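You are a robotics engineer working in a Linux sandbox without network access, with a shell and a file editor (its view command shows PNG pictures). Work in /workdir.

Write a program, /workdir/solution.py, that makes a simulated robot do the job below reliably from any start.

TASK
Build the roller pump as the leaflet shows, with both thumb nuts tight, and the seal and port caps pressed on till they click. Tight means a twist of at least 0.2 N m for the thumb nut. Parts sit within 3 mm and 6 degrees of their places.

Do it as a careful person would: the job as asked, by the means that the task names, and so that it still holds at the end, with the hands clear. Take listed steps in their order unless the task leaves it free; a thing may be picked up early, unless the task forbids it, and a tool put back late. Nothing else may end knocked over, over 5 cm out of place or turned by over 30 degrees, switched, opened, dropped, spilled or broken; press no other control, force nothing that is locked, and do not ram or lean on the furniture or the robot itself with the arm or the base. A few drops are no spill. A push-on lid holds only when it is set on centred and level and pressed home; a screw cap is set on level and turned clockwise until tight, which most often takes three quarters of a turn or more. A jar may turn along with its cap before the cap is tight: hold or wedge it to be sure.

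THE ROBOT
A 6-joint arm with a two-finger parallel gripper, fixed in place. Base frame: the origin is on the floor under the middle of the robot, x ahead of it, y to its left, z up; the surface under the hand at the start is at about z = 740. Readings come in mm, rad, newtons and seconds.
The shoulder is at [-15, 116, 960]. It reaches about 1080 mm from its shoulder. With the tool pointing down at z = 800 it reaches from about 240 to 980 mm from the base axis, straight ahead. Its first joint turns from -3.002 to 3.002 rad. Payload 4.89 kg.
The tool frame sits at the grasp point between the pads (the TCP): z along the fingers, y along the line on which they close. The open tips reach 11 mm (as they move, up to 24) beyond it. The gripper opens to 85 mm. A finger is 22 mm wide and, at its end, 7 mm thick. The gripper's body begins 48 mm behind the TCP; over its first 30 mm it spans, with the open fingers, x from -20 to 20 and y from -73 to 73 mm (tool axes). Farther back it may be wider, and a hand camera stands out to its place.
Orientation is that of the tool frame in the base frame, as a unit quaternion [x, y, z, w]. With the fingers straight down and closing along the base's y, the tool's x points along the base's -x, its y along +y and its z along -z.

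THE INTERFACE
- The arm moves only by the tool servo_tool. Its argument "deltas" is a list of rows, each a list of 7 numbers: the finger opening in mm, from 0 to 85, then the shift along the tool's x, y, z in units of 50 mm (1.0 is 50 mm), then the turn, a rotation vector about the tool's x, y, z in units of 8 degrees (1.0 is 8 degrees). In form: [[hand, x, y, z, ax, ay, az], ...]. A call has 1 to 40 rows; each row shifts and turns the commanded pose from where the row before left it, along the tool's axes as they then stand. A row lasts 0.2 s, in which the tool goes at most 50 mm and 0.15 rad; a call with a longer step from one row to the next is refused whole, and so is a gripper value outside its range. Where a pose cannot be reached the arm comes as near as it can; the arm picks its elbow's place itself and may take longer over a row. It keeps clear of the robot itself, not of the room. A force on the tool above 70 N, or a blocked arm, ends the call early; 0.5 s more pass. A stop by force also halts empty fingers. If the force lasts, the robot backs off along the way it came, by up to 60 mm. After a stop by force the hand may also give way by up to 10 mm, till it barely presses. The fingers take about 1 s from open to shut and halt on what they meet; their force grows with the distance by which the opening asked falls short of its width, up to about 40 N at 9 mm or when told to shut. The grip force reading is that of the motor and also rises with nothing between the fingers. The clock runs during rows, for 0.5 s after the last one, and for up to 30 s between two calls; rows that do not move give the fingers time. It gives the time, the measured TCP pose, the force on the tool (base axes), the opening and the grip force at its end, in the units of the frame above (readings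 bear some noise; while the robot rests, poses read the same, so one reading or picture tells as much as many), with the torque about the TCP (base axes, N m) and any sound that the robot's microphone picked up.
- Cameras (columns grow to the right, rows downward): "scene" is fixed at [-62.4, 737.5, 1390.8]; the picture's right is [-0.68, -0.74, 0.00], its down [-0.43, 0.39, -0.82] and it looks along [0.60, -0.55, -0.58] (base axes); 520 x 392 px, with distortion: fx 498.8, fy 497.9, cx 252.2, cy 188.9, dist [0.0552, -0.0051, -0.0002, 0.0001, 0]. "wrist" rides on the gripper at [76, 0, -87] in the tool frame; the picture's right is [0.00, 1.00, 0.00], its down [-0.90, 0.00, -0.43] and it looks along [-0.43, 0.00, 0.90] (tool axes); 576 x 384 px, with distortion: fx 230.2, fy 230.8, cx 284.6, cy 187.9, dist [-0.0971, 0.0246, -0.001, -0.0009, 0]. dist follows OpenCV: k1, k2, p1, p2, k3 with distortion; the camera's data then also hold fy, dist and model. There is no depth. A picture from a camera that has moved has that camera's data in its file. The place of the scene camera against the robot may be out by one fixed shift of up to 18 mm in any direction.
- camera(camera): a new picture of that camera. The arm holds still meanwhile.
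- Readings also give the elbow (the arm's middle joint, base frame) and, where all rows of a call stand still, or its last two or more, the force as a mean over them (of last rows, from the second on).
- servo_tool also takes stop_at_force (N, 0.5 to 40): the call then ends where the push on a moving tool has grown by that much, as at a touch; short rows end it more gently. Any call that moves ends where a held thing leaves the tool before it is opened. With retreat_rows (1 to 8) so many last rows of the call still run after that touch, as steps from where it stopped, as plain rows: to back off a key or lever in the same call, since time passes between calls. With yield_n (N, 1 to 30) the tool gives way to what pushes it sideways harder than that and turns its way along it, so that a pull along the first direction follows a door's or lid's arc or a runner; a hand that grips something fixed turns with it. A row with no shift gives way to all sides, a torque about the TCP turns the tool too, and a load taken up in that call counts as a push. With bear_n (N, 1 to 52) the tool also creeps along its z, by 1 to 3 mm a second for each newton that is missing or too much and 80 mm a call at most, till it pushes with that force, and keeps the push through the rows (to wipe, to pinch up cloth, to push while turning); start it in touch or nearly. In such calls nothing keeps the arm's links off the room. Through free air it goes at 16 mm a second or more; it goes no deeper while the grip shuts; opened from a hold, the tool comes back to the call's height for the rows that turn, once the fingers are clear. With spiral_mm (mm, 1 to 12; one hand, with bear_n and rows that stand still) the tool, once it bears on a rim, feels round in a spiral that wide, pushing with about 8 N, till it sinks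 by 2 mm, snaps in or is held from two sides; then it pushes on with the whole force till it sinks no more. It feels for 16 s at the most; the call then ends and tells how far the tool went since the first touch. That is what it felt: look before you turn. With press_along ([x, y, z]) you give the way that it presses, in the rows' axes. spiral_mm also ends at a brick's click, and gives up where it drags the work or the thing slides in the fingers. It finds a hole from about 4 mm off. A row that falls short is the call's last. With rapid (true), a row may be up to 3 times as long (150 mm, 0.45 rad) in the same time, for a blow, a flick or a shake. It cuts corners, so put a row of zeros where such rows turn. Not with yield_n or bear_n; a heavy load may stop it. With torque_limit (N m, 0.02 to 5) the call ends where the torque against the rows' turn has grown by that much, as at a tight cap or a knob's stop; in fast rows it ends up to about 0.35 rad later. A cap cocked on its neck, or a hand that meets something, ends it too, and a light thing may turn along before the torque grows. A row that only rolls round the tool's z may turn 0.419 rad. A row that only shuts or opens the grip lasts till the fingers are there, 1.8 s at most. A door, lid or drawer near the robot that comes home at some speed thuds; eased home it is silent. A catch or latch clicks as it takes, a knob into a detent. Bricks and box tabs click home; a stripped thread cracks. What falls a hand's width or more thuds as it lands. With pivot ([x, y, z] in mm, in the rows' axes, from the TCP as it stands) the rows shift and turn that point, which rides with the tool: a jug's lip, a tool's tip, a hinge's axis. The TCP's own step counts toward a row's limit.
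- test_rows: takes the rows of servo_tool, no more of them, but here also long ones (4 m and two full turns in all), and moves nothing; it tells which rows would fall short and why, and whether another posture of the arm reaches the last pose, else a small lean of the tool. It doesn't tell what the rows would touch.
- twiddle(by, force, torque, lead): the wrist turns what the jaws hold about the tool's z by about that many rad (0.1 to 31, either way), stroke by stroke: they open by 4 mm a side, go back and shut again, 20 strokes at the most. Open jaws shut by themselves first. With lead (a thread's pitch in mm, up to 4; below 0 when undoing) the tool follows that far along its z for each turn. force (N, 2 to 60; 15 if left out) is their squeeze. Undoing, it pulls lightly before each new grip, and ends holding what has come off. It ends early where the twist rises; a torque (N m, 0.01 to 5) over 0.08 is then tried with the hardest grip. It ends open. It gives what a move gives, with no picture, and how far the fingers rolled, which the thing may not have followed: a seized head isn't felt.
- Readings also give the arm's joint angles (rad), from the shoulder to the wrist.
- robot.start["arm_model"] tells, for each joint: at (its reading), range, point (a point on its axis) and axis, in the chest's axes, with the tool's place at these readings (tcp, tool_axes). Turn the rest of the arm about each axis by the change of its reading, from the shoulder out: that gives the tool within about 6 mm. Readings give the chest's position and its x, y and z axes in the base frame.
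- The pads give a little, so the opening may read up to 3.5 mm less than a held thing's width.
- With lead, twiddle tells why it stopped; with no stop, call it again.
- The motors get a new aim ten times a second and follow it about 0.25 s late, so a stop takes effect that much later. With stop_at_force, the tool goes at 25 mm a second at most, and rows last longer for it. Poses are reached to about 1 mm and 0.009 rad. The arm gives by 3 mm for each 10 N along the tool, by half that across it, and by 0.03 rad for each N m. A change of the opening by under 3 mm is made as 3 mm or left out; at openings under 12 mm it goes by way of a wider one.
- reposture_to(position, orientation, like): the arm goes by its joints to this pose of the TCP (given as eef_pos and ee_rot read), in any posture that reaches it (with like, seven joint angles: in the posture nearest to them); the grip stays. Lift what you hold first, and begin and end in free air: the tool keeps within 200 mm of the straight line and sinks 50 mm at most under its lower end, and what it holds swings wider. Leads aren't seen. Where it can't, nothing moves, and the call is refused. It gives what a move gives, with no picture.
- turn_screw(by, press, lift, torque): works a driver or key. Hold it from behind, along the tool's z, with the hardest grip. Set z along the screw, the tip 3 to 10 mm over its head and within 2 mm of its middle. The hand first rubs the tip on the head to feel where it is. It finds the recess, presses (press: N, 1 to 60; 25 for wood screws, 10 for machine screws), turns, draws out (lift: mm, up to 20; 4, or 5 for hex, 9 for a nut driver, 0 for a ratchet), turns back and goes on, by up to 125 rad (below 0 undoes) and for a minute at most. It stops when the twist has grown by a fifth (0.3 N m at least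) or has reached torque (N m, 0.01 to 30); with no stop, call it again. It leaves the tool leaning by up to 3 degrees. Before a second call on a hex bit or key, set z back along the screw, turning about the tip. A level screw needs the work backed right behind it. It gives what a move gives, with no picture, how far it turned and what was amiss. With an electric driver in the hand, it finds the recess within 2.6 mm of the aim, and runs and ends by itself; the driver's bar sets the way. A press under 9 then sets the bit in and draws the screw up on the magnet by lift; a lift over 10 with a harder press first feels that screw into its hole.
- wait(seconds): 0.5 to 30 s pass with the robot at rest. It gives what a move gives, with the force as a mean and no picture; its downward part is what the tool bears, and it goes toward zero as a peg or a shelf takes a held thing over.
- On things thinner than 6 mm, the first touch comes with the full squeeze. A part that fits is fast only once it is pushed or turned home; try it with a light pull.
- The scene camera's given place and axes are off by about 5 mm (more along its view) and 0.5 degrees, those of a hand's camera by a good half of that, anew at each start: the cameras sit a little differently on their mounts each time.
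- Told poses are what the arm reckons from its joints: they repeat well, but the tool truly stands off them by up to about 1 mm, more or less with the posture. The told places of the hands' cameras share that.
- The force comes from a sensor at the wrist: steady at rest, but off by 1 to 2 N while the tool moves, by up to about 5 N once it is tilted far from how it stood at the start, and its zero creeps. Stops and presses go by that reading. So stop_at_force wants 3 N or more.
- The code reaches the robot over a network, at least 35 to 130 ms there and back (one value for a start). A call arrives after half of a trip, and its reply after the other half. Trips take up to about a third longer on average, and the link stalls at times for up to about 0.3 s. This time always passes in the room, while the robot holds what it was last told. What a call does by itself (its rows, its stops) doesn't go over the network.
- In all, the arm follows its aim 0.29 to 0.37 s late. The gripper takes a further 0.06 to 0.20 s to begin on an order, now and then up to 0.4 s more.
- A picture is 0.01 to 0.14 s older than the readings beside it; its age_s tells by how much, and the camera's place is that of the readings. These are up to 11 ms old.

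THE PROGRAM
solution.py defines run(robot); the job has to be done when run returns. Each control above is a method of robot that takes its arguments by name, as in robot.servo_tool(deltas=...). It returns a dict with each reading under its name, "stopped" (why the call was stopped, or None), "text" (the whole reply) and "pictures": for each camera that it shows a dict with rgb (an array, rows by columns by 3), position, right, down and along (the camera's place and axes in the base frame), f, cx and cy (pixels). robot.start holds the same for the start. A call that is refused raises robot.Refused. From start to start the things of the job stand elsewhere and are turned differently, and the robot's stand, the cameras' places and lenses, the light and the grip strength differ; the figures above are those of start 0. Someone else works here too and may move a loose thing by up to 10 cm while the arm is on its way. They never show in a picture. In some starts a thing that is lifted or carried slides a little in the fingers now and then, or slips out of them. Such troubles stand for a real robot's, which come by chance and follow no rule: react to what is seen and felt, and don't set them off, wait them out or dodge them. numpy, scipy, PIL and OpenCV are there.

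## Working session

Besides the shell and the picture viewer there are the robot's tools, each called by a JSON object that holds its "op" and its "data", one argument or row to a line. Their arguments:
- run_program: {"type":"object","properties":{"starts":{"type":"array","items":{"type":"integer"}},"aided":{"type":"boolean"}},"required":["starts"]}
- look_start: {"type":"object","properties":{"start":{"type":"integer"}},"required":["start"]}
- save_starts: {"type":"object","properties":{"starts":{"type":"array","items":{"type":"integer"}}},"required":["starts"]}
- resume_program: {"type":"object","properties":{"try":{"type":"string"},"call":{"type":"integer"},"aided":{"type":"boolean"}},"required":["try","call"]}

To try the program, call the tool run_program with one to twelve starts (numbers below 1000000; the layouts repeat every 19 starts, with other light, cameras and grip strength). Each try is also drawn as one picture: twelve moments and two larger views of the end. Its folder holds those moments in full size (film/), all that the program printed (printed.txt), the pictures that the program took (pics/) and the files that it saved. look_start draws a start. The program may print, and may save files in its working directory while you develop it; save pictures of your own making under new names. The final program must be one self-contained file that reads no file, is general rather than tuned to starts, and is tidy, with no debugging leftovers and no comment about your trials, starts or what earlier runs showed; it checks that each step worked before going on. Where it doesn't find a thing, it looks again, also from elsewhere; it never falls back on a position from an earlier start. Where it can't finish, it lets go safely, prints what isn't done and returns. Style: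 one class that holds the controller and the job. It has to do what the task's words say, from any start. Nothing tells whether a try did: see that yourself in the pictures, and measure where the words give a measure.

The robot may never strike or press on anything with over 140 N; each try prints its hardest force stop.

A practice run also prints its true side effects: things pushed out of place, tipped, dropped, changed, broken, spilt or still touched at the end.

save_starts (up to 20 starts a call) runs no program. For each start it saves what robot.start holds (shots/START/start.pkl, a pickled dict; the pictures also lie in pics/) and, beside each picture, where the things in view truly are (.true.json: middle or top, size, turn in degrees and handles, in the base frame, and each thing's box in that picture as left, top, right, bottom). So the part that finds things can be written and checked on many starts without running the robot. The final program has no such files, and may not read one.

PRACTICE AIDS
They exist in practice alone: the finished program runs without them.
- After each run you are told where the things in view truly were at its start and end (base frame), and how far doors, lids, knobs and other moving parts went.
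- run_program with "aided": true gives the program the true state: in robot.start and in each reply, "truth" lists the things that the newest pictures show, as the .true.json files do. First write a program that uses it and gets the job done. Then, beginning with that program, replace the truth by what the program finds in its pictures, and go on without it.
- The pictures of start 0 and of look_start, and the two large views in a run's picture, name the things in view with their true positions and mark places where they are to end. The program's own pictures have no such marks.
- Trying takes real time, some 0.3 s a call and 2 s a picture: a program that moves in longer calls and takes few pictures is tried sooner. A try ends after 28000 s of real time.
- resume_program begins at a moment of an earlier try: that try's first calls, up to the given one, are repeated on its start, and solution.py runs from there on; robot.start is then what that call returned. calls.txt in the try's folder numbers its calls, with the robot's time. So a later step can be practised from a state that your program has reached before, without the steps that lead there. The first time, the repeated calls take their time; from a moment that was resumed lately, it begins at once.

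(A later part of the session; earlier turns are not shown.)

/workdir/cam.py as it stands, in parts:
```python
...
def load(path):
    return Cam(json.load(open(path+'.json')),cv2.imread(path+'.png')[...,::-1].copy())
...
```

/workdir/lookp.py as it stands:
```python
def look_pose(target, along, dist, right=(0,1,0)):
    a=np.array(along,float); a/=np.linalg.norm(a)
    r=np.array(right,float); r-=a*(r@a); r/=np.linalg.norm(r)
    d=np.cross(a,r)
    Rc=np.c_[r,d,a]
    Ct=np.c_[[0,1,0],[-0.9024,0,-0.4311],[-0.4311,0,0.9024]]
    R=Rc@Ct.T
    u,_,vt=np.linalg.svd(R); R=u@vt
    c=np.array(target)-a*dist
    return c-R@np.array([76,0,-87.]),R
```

{"op": "run_program", "data": {
  "starts": [0],
  "aided": true
}}

```text
start 0: the program ran to its end; ended at 150 s after 108 calls; force stops 0; side effects: none; picture: runs/005_start0/film.png
truly, at the start (base frame, mm): bronze bushing middle [574.0, 346.0, 747.0], turned -155.0 degrees; pump dowel middle [549.0, 618.0, 773.0], turned -94.0 degrees; pump dowel middle [538.0, 442.0, 773.0], turned -94.0 degrees; pump rotor middle [494.0, 323.0, 782.0], turned 94.0 degrees; pump roller middle [440.0, 491.0, 752.0], turned -131.0 degrees; pump roller middle [419.0, 260.0, 752.0], turned -16.0 degrees; pump roller middle [622.0, 442.0, 752.0], turned 127.0 degrees; pump roller middle [537.0, 249.0, 752.0], turned 115.0 degrees; brass wear plate middle [507.0, 37.0, 756.0], turned -87.0 degrees; cam ring middle [617.0, 16.0, 752.0], turned -99.0 degrees; pump cover middle [726.0, 13.0, 748.0], turned 47.0 degrees; thick washer middle [512.0, -55.0, 756.0], turned -87.0 degrees; thick washer middle [515.0, -105.0, 756.0], turned -87.0 degrees; thumb nut middle [431.0, -62.0, 747.0], turned 146.0 degrees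; port cap middle [752.0, 188.0, 749.0], turned 123.0 degrees; thumb nut middle [612.0, -103.0, 747.0], turned 100.0 degrees
truly, at the end (base frame, mm): bronze bushing middle [574.0, 346.0, 747.0], turned -155.0 degrees; pump dowel middle [549.0, 618.0, 773.0], turned -94.0 degrees; pump dowel middle [538.0, 442.0, 773.0], turned -94.0 degrees; pump rotor middle [494.0, 323.0, 782.0], turned 94.0 degrees; pump roller middle [440.0, 491.0, 752.0], turned -131.0 degrees; pump roller middle [419.0, 260.0, 752.0], turned -16.0 degrees; pump roller middle [700.0, 292.0, 760.0], turned 7.0 degrees; pump roller middle [622.0, 442.0, 752.0], turned 127.0 degrees; pump roller middle [537.0, 249.0, 752.0], turned 115.0 degrees; brass wear plate middle [507.0, 37.0, 756.0], turned -87.0 degrees; cam ring middle [617.0, 16.0, 752.0], turned -99.0 degrees; pump cover middle [726.0, 13.0, 748.0], turned 47.0 degrees; thick washer middle [512.0, -55.0, 756.0], turned -87.0 degrees; thick washer middle [515.0, -105.0, 756.0], turned -87.0 degrees; thumb nut middle [431.0, -62.0, 747.0], turned 146.0 degrees; port cap middle [752.0, 188.0, 749.0], turned 123.0 degrees
0.71, 0.0, -0.002] [-0.3, 0.7, 0.0] 27.2 0.1 None
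touch 67.1 [470.5, 149.6, 764.4] [-0.705, 0.71, -0.001, -0.002] [0.4, 0.4, 0.7] 27.2 0.1 stopped in row 13: the force on the tool changed by as much as was asked; the commanded pose now lies on the row's line, as far along as the tool got
  rest 68.2 [470.5, 149.6, 764.4] [-0.705, 0.71, 0.0, -0.002] [0.3, 0.1, 0.2] 27.2 0.1 None
open 20 71.0 [470.1, 150.0, 785.3] [0.709, -0.705, -0.003, -0.002] [-0.2, 0.7, -0.3] 20.4 0.1 None
touch 74.1 [469.9, 150.2, 764.5] [0.709, -0.705, -0.003, -0.002] [-0.2, 0.3, 1.4] 20.4 0.3 stopped in row 13: the force on the tool changed by as much as was asked; the commanded pose now lies on the row's line, as far along as the tool got
  rest 75.2 [469.9, 150.2, 764.5] [0.709, -0.705, -0.003, -0.002] [-0.1, 0.5, 1.2] 20.4 0.1 None
open 12 78.0 [470.3, 149.7, 785.5] [-0.707, 0.708, -0.001, -0.001] [0.1, 0.8, 0.0] 12.4 0.0 None
touch 81.2 [470.4, 149.7, 764.6] [0.707, -0.707, 0.001, 0.001] [-0.4, 0.8, 0.8] 12.4 0.1 stopped in row 13: the force on the tool changed by as much as was asked; the commanded pose now lies on the row's line, as far along as the tool got
  rest 82.2 [470.4, 149.7, 764.7] [0.707, -0.707, 0.0, 0.001] [-0.6, 0.6, 0.5] 12.4 0.1 None
open 6 85.1 [469.5, 150.2, 784.3] [-0.707, 0.708, -0.001, -0.001] [0.9, 0.9, 0.2] 6.8 0.0 None
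touch 88.2 [469.1, 150.5, 764.8] [-0.707, 0.708, -0.001, -0.001] [0.7, 0.8, 0.7] 6.8 0.1 stopped in row 12: the force on the tool changed by as much as was asked; the commanded pose now lies on the row's line, as far along as the tool got
  rest 89.2 [469.2, 150.5, 764.8] [-0.707, 0.708, -0.001, -0.001] [0.6, 0.7, 0.6] 6.8 0.0 None
open 0 92.1 [470.3, 149.9, 784.7] [-0.707, 0.708, -0.001, -0.001] [1.1, 0.4, -0.5] 0.0 32.4 None
touch 95.3 [469.9, 149.8, 764.3] [-0.707, 0.708, -0.001, -0.001] [-0.5, 0.4, 0.7] 0.0 32.5 stopped in row 13: the force on the tool changed by as much as was asked; the commanded pose now lies on the row's line, as far along as the tool got
  rest 96.3 [469.9, 149.8, 764.3] [-0.707, 0.708, -0.001, -0.001] [-0.6, 0.4, 0.3] 0.0 32.3 None
time: 96.3
eef_pos: [469.9, 149.8, 764.3]
ee_rot: [-0.707, 0.708, -0.001, -0.001]
force: [-0.6, 0.4, 0.3]
mean force: [-0.52, 0.41, 0.38]
moment: [-0.07, -0.07, 0.01]
opening: 0.0
gripper_force: 32.3
joint angles: [0.04, 0.349, 0.0, 2.342, 2.691, 1.573, -1.531]
elbow: [205.1, 13.0, 1358.9]
chest position: [0.1, 0.1, 960.0]
chest axes: [[1.0, 0.0, 0.0], [0.0, 1.0, 0.0], [0.0, 0.0, 1.0]]
```

```bash
cd /workdir; cat $(ls -d runs/*_start0 | tail -1)/printed.txt
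```

```text
arrive 3.0 [579.8, 181.2, 899.9] [0.0, 1.0, 0.0, 0.001] [0.1, 0.4, 0.1] 85.2 0.1 None
wait 4.1 [579.8, 181.1, 900.0] [0.0, 1.0, 0.0, 0.001] [-0.1, 0.5, -0.1] 85.2 0.1 None
wait 5.2 [579.8, 181.2, 900.0] [0.0, 1.0, 0.0, 0.001] [-0.3, 0.7, 0.0] 85.2 0.0 None
wait 6.2 [579.8, 181.2, 900.0] [0.0, 1.0, 0.0, 0.001] [-0.1, 0.6, 0.1] 85.2 0.0 None
zero 8.1 [579.8, 179.6, 899.8] [0.0, 1.0, 0.001, 0.001] [0.6, 0.3, 0.5] 85.2 0.1 None
zero 9.0 [579.8, 179.7, 899.8] [0.0, 1.0, 0.0, 0.001] [0.4, 0.4, 0.0] 85.2 0.0 None
zero 9.9 [579.8, 179.6, 899.8] [0.0, 1.0, 0.0, 0.001] [0.3, 0.3, -0.1] 85.2 0.0 None
x-0.2 10.8 [579.8, 179.7, 899.8] [0.0, 1.0, 0.0, 0.001] [0.5, 0.3, 0.2] 85.2 0.1 None
x-0.2 11.8 [579.8, 179.7, 899.8] [0.0, 1.0, 0.0, 0.001] [0.4, 0.6, 0.5] 85.2 0.2 None
x-0.2 12.7 [579.8, 179.7, 899.8] [0.0, 1.0, 0.0, 0.001] [0.7, 0.3, 0.2] 85.2 0.0 None
x-0.2 13.6 [579.8, 179.7, 899.8] [0.0, 1.0, 0.0, 0.001] [0.3, 0.2, 0.4] 85.2 0.1 None
x-0.2 14.5 [579.0, 179.7, 900.3] [0.0, 1.0, 0.0, 0.001] [0.7, -0.1, 0.0] 85.2 0.1 None
x+0.2 15.4 [579.1, 179.7, 900.2] [0.0, 1.0, 0.0, 0.001] [0.9, 0.3, 0.3] 85.2 0.1 None
x+0.2 16.4 [579.1, 179.7, 900.2] [0.0, 1.0, 0.0, 0.001] [0.3, 0.0, 0.1] 85.2 0.1 None
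x+0.2 17.3 [579.1, 179.7, 900.2] [0.0, 1.0, 0.0, 0.001] [0.6, -0.2, 0.2] 85.2 0.1 None
x+0.2 18.2 [579.5, 180.4, 900.0] [0.0, 1.0, 0.0, 0.001] [0.2, -0.1, -0.1] 85.2 0.0 None
x+0.2 19.1 [580.2, 179.7, 900.1] [0.0, 1.0, 0.0, 0.001] [0.0, 0.3, 0.2] 85.2 0.0 None
y+10 20.1 [580.0, 189.9, 899.9] [0.0, 1.0, 0.0, 0.001] [-0.6, -0.3, -0.3] 85.2 0.0 None
y+10 21.0 [580.2, 199.8, 900.0] [0.0, 1.0, 0.0, 0.001] [0.7, 0.7, -0.2] 85.2 0.0 None
y+10 21.9 [579.8, 209.7, 900.2] [0.0, 1.0, 0.0, 0.001] [0.2, 0.0, -0.2] 85.2 0.0 None
y-10 22.8 [580.1, 199.4, 899.8] [0.0, 1.0, 0.001, 0.001] [0.9, 0.1, 0.6] 85.2 0.1 None
y-10 23.8 [579.7, 189.7, 899.6] [0.0, 1.0, 0.001, 0.001] [0.5, 1.0, -0.7] 85.2 0.0 None
y-10 24.7 [579.8, 179.5, 899.7] [0.0, 1.0, 0.001, 0.002] [0.6, 0.6, -0.1] 85.2 0.1 None
wait 26.2 [579.8, 179.6, 899.7] [0.0, 1.0, 0.0, 0.001] [0.5, 0.8, 0.0] 85.2 0.1 None
open 85 32.7 [469.7, 149.9, 785.3] [0.708, -0.706, -0.001, -0.001] [0.4, 0.5, 0.3] 85.2 0.1 None
touch 37.4 [469.9, 150.6, 751.1] [0.708, -0.706, 0.0, -0.001] [-0.6, 0.4, 1.1] 85.2 0.3 stopped in row 20: the force on the tool changed by as much as was asked; the commanded pose now lies on the row's line, as far along as the tool got
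  rest 38.4 [470.1, 150.6, 751.1] [0.708, -0.706, -0.001, -0.001] [0.0, 0.4, 0.7] 85.2 0.1 None
open 70 41.3 [470.2, 150.6, 785.3] [-0.705, 0.71, 0.001, 0.001] [0.3, 0.3, 0.3] 70.4 0.1 None
touch 45.3 [470.4, 150.3, 756.6] [-0.705, 0.71, 0.0, 0.001] [-0.6, 0.3, 1.1] 70.4 0.1 stopped in row 17: the force on the tool changed by as much as was asked; the commanded pose now lies on the row's line, as far along as the tool got
  rest 46.4 [470.5, 150.3, 756.7] [-0.705, 0.71, 0.001, 0.001] [-0.7, 0.3, 0.5] 70.4 0.1 None
open 55 49.2 [469.8, 149.7, 784.7] [0.708, -0.706, -0.001, -0.001] [0.2, 0.9, -0.2] 55.2 0.0 None
touch 52.8 [470.2, 150.5, 760.3] [0.708, -0.706, 0.0, -0.001] [-0.1, 0.6, 1.4] 55.2 0.0 stopped in row 15: the force on the tool changed by as much as was asked; the commanded pose now lies on the row's line, as far along as the tool got
  rest 53.9 [470.3, 150.4, 760.3] [0.708, -0.706, -0.001, -0.001] [0.2, 0.3, 0.8] 55.2 0.0 None
open 40 56.7 [470.2, 150.0, 785.1] [0.708, -0.706, 0.001, 0.002] [-0.5, 0.1, 0.2] 40.4 0.1 None
touch 60.0 [469.7, 150.2, 762.7] [0.708, -0.706, 0.0, -0.001] [-0.1, 0.8, 1.2] 40.4 0.1 stopped in row 13: the force on the tool changed by as much as was asked; the commanded pose now lies on the row's line, as far along as the tool got
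  rest 61.0 [469.7, 150.2, 762.7] [0.708, -0.706, 0.0, -0.001] [-0.1, 0.9, 0.3] 40.4 0.2 None
open 27 63.9 [470.5, 149.5, 785.7] [-0.705, 0.71, 0.0, -0.002] [-0.3, 0.7, 0.0] 27.2 0.1 None
touch 67.1 [470.5, 149.6, 764.4] [-0.705, 0.71, -0.001, -0.002] [0.4, 0.4, 0.7] 27.2 0.1 stopped in row 13: the force on the tool changed by as much as was asked; the commanded pose now lies on the row's line, as far along as the tool got
  rest 68.2 [470.5, 149.6, 764.4] [-0.705, 0.71, 0.0, -0.002] [0.3, 0.1, 0.2] 27.2 0.1 None
open 20 71.0 [470.1, 150.0, 785.3] [0.709, -0.705, -0.003, -0.002] [-0.2, 0.7, -0.3] 20.4 0.1 None
touch 74.1 [469.9, 150.2, 764.5] [0.709, -0.705, -0.003, -0.002] [-0.2, 0.3, 1.4] 20.4 0.3 stopped in row 13: the force on the tool changed by as much as was asked; the commanded pose now lies on the row's line, as far along as the tool got
  rest 75.2 [469.9, 150.2, 764.5] [0.709, -0.705, -0.003, -0.002] [-0.1, 0.5, 1.2] 20.4 0.1 None
open 12 78.0 [470.3, 149.7, 785.5] [-0.707, 0.708, -0.001, -0.001] [0.1, 0.8, 0.0] 12.4 0.0 None
touch 81.2 [470.4, 149.7, 764.6] [0.707, -0.707, 0.001, 0.001] [-0.4, 0.8, 0.8] 12.4 0.1 stopped in row 13: the force on the tool changed by as much as was asked; the commanded pose now lies on the row's line, as far along as the tool got
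  rest 82.2 [470.4, 149.7, 764.7] [0.707, -0.707, 0.0, 0.001] [-0.6, 0.6, 0.5] 12.4 0.1 None
open 6 85.1 [469.5, 150.2, 784.3] [-0.707, 0.708, -0.001, -0.001] [0.9, 0.9, 0.2] 6.8 0.0 None
touch 88.2 [469.1, 150.5, 764.8] [-0.707, 0.708, -0.001, -0.001] [0.7, 0.8, 0.7] 6.8 0.1 stopped in row 12: the force on the tool changed by as much as was asked; the commanded pose now lies on the row's line, as far along as the tool got
  rest 89.2 [469.2, 150.5, 764.8] [-0.707, 0.708, -0.001, -0.001] [0.6, 0.7, 0.6] 6.8 0.0 None
open 0 92.1 [470.3, 149.9, 784.7] [-0.707, 0.708, -0.001, -0.001] [1.1, 0.4, -0.5] 0.0 32.4 None
touch 95.3 [469.9, 149.8, 764.3] [-0.707, 0.708, -0.001, -0.001] [-0.5, 0.4, 0.7] 0.0 32.5 stopped in row 13: the force on the tool changed by as much as was asked; the commanded pose now lies on the row's line, as far along as the tool got
  rest 96.3 [469.9, 149.8, 764.3] [-0.707, 0.708, -0.001, -0.001] [-0.6, 0.4, 0.3] 0.0 32.3 None
time: 96.3
eef_pos: [469.9, 149.8, 764.3]
ee_rot: [-0.707, 0.708, -0.001, -0.001]
force: [-0.6, 0.4, 0.3]
mean force: [-0.52, 0.41, 0.38]
moment: [-0.07, -0.07, 0.01]
opening: 0.0
gripper_force: 32.3
joint angles: [0.04, 0.349, 0.0, 2.342, 2.691, 1.573, -1.531]
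elbow: [205.1, 13.0, 1358.9]
chest position: [0.1, 0.1, 960.0]
chest axes: [[1.0, 0.0, 0.0], [0.0, 1.0, 0.0], [0.0, 0.0, 1.0]]
```

```bash
cd /workdir
python3 -c "
import cv2,numpy as np,glob
fs=sorted(glob.glob('runs/005_start0/pics/*wrist.png'))[1:]
ims=[cv2.imread(f) for f in fs]
print([f[-13:-10] for f in fs])
c=[ims[i] for i in (0,2,4,6,8,9,12,19,23)]
cv2.imwrite('v/a.png',np.vstack([np.hstack(c[k:k+3]) for k in range(0,len(c),3)]))
s=cv2.imread(sorted(glob.glob('runs/005_start0/pics/*scene.png'))[-1])
cv2.imwrite('v/b.png',cv2.resize(s[0:260,120:440],None,fx=3,fy=3,interpolation=cv2.INTER_CUBIC))
"
```

```text
['034', '040', '046', '052', '058', '064', '070', '076', '082', '090', '092', '094', '096', '099', '101', '103', '106', '108', '111', '113', '115', '118', '120', '122', '125', '127']
```

View /workdir/v/a.png

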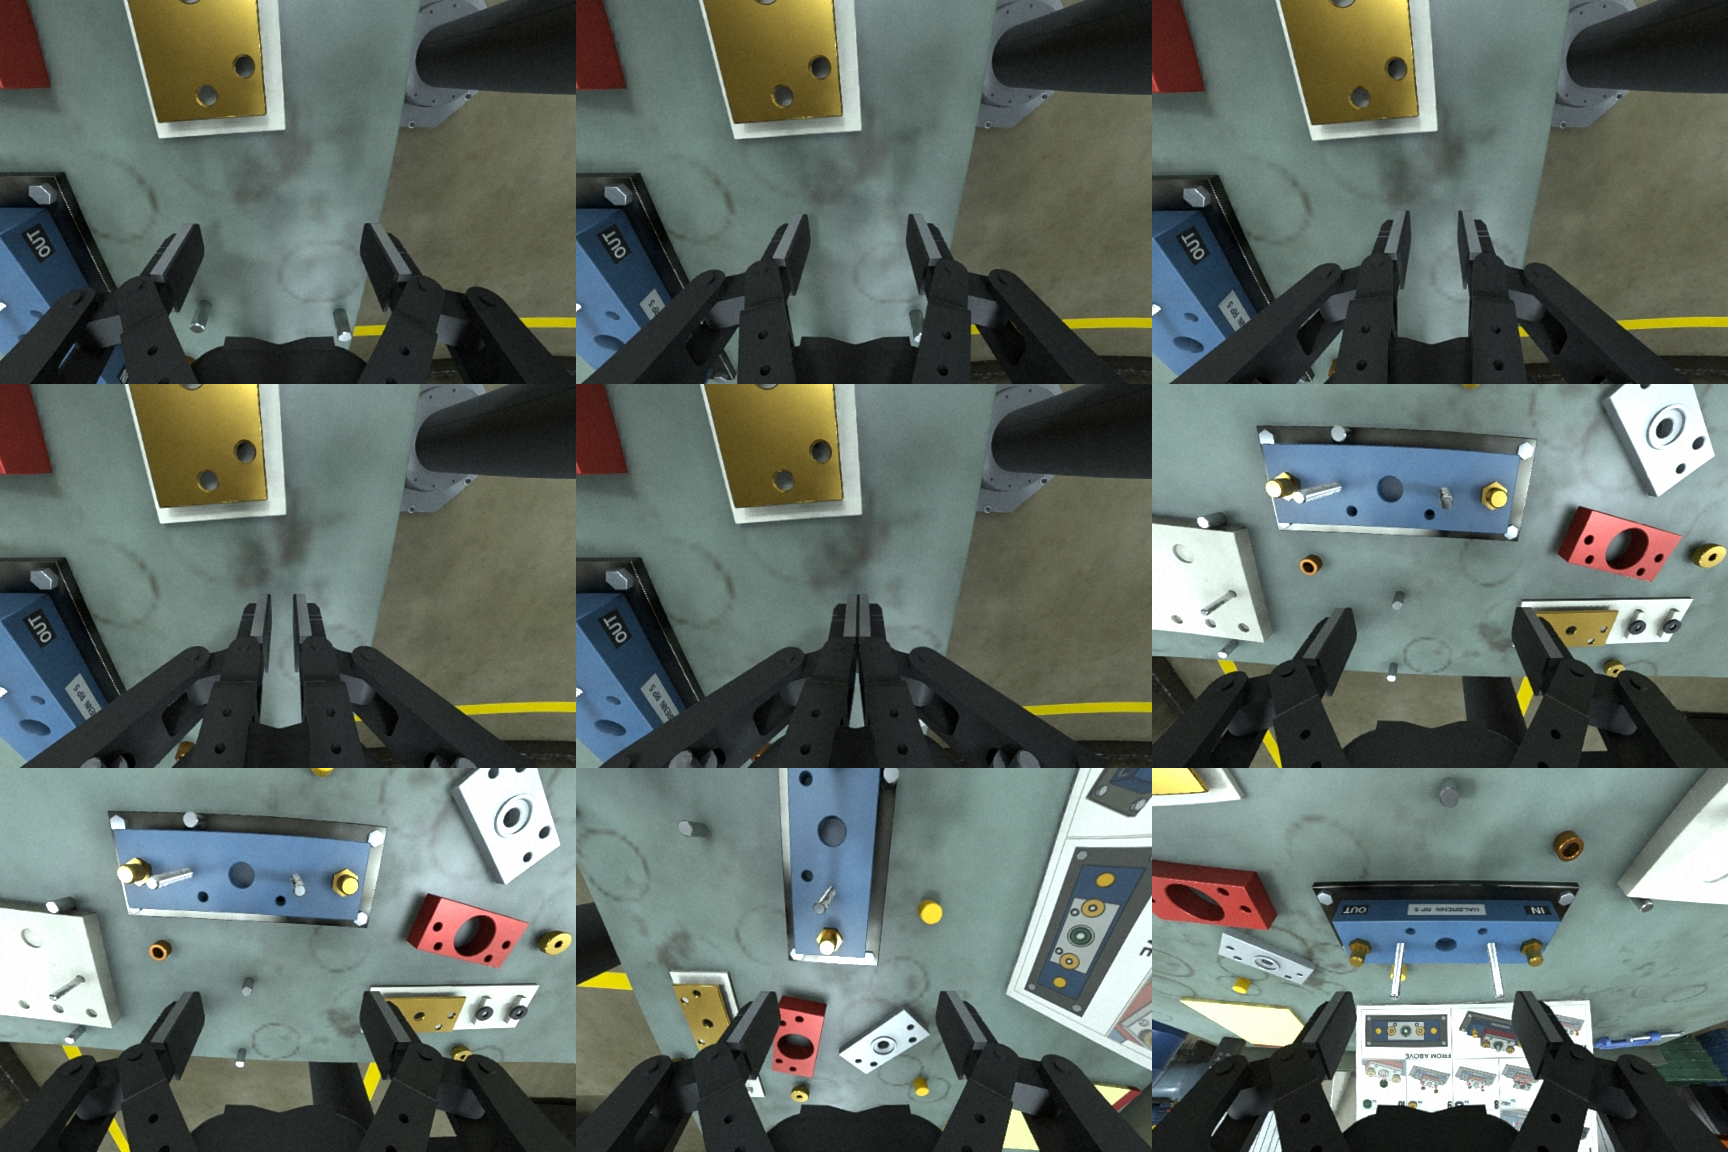

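View /workdir/v/b.png

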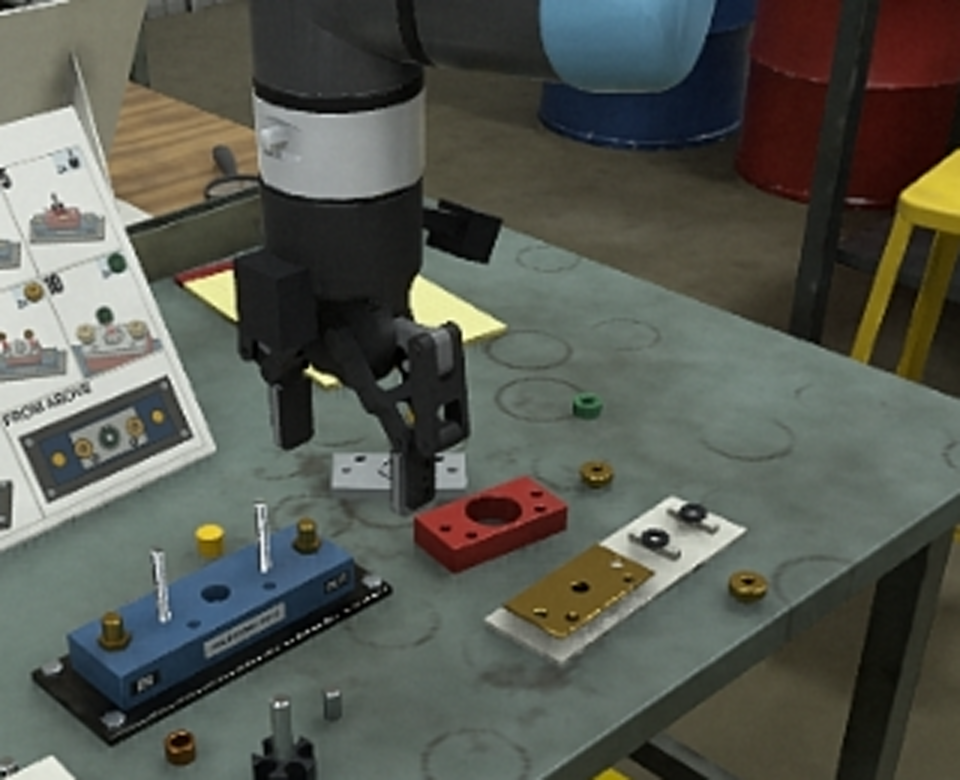

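```bash
cd /workdir; python3 -c "
import pickle,numpy as np
from scipy.spatial.transform import Rotation as Rot
np.set_printoptions(precision=3,suppress=True,linewidth=200)
for s in range(0,19,2):
    d=pickle.load(open(f'shots/{s}/start.pkl','rb')); w=d['pictures']['wrist']; m=d['arm_model']
    R=np.array(m['tool_axes']).T; p=np.array(d['eef_pos'])
    print(s,R.T@(w['position']-p), R.T@w['right'],R.T@w['along'],w['f'],w['fy'],w['cx'],w['cy'],w['dist'])
d=pickle.load(open(f'shots/0/start.pkl','rb'));m=d['arm_model']
P=np.array(m['point']);A=np.array(m['axis']);n=A[1];t=np.array(m['tcp'])
Q=P-np.outer((P-P[0])@n,n)
print('a2',np.linalg.norm(Q[3]-Q[1]),'a3',np.linalg.norm(Q[4]-Q[3]),'lat',(P-P[0])@n,(t-P[0])@n,'d5',(P[6]-P[5])@A[5],'d6',(t-P[5])@A[6])
"; grep -n "STOP" -A14 runs/005_start0/printed.txt | head -30
```

```text
0 [ 77.453  -0.052 -86.432] [ 0.001  1.    -0.001] [-0.43   0.001  0.903] 230.2 230.8 284.6 187.9 [-0.097  0.025 -0.001 -0.001  0.   ]
2 [ 77.361  -0.049 -86.746] [-0.002  1.    -0.001] [-0.43   0.     0.903] 230.2 230.8 284.6 187.9 [-0.097  0.025 -0.001 -0.001  0.   ]
4 [ 77.187   0.147 -86.623] [ 0.001  1.    -0.001] [-0.432  0.001  0.902] 230.2 230.8 284.6 187.9 [-0.097  0.025 -0.001 -0.001  0.   ]
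6 [ 77.097  -0.155 -86.393] [-0.     1.    -0.001] [-0.431  0.     0.903] 230.2 230.8 284.6 187.9 [-0.097  0.025 -0.001 -0.001  0.   ]
8 [ 77.425  -0.081 -86.499] [0.    1.    0.002] [-0.429 -0.001  0.903] 230.2 230.8 284.6 187.9 [-0.097  0.025 -0.001 -0.001  0.   ]
10 [ 77.326  -0.015 -86.477] [-0.001  1.     0.   ] [-0.431 -0.     0.903] 230.2 230.8 284.6 187.9 [-0.097  0.025 -0.001 -0.001  0.   ]
12 [ 77.591   0.259 -86.63 ] [-0.001  1.    -0.   ] [-0.429 -0.     0.903] 230.2 230.8 284.6 187.9 [-0.097  0.025 -0.001 -0.001  0.   ]
14 [ 77.544   0.306 -86.84 ] [ 0.     1.    -0.001] [-0.432  0.001  0.902] 230.2 230.8 284.6 187.9 [-0.097  0.025 -0.001 -0.001  0.   ]
16 [ 77.131   0.21  -86.562] [-0.     1.     0.001] [-0.431 -0.001  0.902] 230.2 230.8 284.6 187.9 [-0.097  0.025 -0.001 -0.001  0.   ]
18 [ 77.04    0.013 -86.254] [ 0.  1. -0.] [-0.431  0.     0.903] 230.2 230.8 284.6 187.9 [-0.097  0.025 -0.001 -0.001  0.   ]
a2 424.9767776772696 a3 391.9575649788119 lat [  0.    138.018 138.018   6.953   7.038 133.989 134.04 ] 134.18262 d5 -100.02848000000003 d6 242.04213000000001
```

```bash
cd /workdir; cat > lib.py <<'E'
import numpy as np, cv2, pickle
from scipy.spatial.transform import Rotation as Rot
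np.set_printoptions(precision=2,suppress=True,linewidth=200)
DOWN=np.diag([-1.0,1.0,-1.0])
def rz(a):
    c,s=np.cos(a),np.sin(a); return np.array([[c,-s,0],[s,c,0],[0,0,1.]])
def wrap(a): return (a+np.pi)%(2*np.pi)-np.pi
def down(yaw,lean=(0,0)):
    return Rot.from_rotvec([lean[0],lean[1],0]).as_matrix()@rz(yaw)@DOWN
def pan(p,R):
    W=np.asarray(p)-242*R[:,2]-[60,0,0]
    return np.arctan2(W[1],W[0])-np.arcsin(min(1,134/np.hypot(W[0],W[1])))
def split(p,R):
    z=R[:,2]; ax=np.cross([0,0,-1.],z); n=np.linalg.norm(ax)
    lean=ax/n*np.arctan2(n,-z[2]) if n>1e-9 else np.zeros(3)
    U=Rot.from_rotvec(-lean).as_matrix()@R@DOWN
    q=pan(p,R)
    return np.array([q+wrap(np.arctan2(U[1,0],U[0,0])-q),lean[0],lean[1]])
class Arm:
    def __init__(s, robot):
        s.r = robot; s.last = robot.start
        s.p = np.array(robot.start['eef_pos'], float); s.R = Rot.from_quat(robot.start['ee_rot']).as_matrix()
        s.hand = 85.0
    def rows(s,p,R,step=45.,turn=0.14):
        p=np.array(p,float); a,b=split(s.p,s.R),split(p,R)
        n=int(max(1,np.ceil(np.linalg.norm(p-s.p)/step),np.ceil((abs(b[0]-a[0])+np.linalg.norm(b[1:]-a[1:]))/turn)))
        out=[]; p0=s.p.copy()
        for i in range(1,n+1):
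            t=i/n; e=a+(b-a)*t; Rn=down(e[0],e[1:]); pn=p0+(p-p0)*t
            out.append([s.hand,*(s.R.T@(pn-s.p)/50),*(Rot.from_matrix(s.R.T@Rn).as_rotvec()/np.radians(8))])
            s.p,s.R=pn,Rn
        return out
    def move(s, p, R=None, hand=None, step=45., still=1, **kw):
        if hand is not None: s.hand = hand
        R = s.R if R is None else R
        rows = s.rows(p, R, step) + [[s.hand, 0, 0, 0, 0, 0, 0]] * still
        for i in range(0, len(rows), 40):
            s.last = s.r.servo_tool(deltas=[[float(x) for x in r] for r in rows[i:i + 40]], **kw)
            if s.last['stopped']: print('STOP', s.last['stopped']); break
        if s.last['stopped'] or np.linalg.norm(s.p-s.last['eef_pos'])>3:
            print('resync',s.p,s.last['eef_pos'])
            s.p = np.array(s.last['eef_pos'], float); s.R = Rot.from_quat(s.last['ee_rot']).as_matrix()
        return s.last
    def pic(s, cam='wrist'):
        return s.r.camera(camera=cam)
E
cat > t1.py <<'E'
def blue_points(r):
    d=r['pictures']['wrist']; im=d['rgb'].astype(float)
    m=(im[...,2]>1.35*im[...,0]+8)&(im[...,2]>1.12*im[...,1])
    v,u=np.nonzero(m)
    if len(u)==0: return np.zeros((0,2))
    K=np.array([[d['f'],0,d['cx']],[0,d['fy'],d['cy']],[0,0,1.]])
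    n=cv2.undistortPoints(np.c_[u,v].astype(float).reshape(-1,1,2),K,np.array(d['dist'])).reshape(-1,2)
    ray=np.c_[n,np.ones(len(n))]@np.array([d['right'],d['down'],d['along']])
    P=d['position']+ray*((770-d['position'][2])/ray[:,2])[:,None]
    P=P[(ray[:,2]<0)&(P[:,0]>520)&(P[:,0]<880)&(abs(P[:,1]-180)<300)]
    return P[:,:2]
def run(robot):
    A=Arm(robot); log=[]
    def snap(tag):
        r=A.pic(); log.append(dict(tag=tag,**{k:r[k] for k in ('eef_pos','ee_rot','opening','joint angles','truth')},cam=r['pictures']['wrist'])); return r
    A.hand=0; P=[]
    for x,y in ((520,480),(520,140),(520,-220),(740,-220),(740,120),(700,440)):
        A.move([x,y,1040],down(0)); P.append(blue_points(snap('high')))
    P=np.vstack(P); b=np.median(P,0); print('body',b)
    for i,dx in enumerate((-170,-10,150)):
        for dy in list(range(450,-601,-175))[::1 if i%2==0 else -1]:
            p=np.array([b[0]+dx,b[1]+dy,900]); rho=np.hypot(p[0]-60,p[1])
            if rho>880: p[:2]=[60,0]+(p[:2]-[60,0])*880/rho
            A.move(p,down(0)); snap('low')
    A.move([b[0],b[1],900],down(0))
    for yaw,z in ((-1.6,900),(-0.8,960),(0,900),(0.8,960),(1.6,900)):
        R=down(yaw); A.move(np.array([b[0],b[1],z])-R@[25,0,0],R); snap('cal')
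    for al in ([0,0,-1],[0.7,0,-0.7]):
        A.move(*look_pose([b[0],b[1],778],al,240)); snap('cal')
    pickle.dump(log,open('log.pkl','wb'))
E
cat lib.py lookp.py t1.py > solution.py
```

```text
(no output)
```

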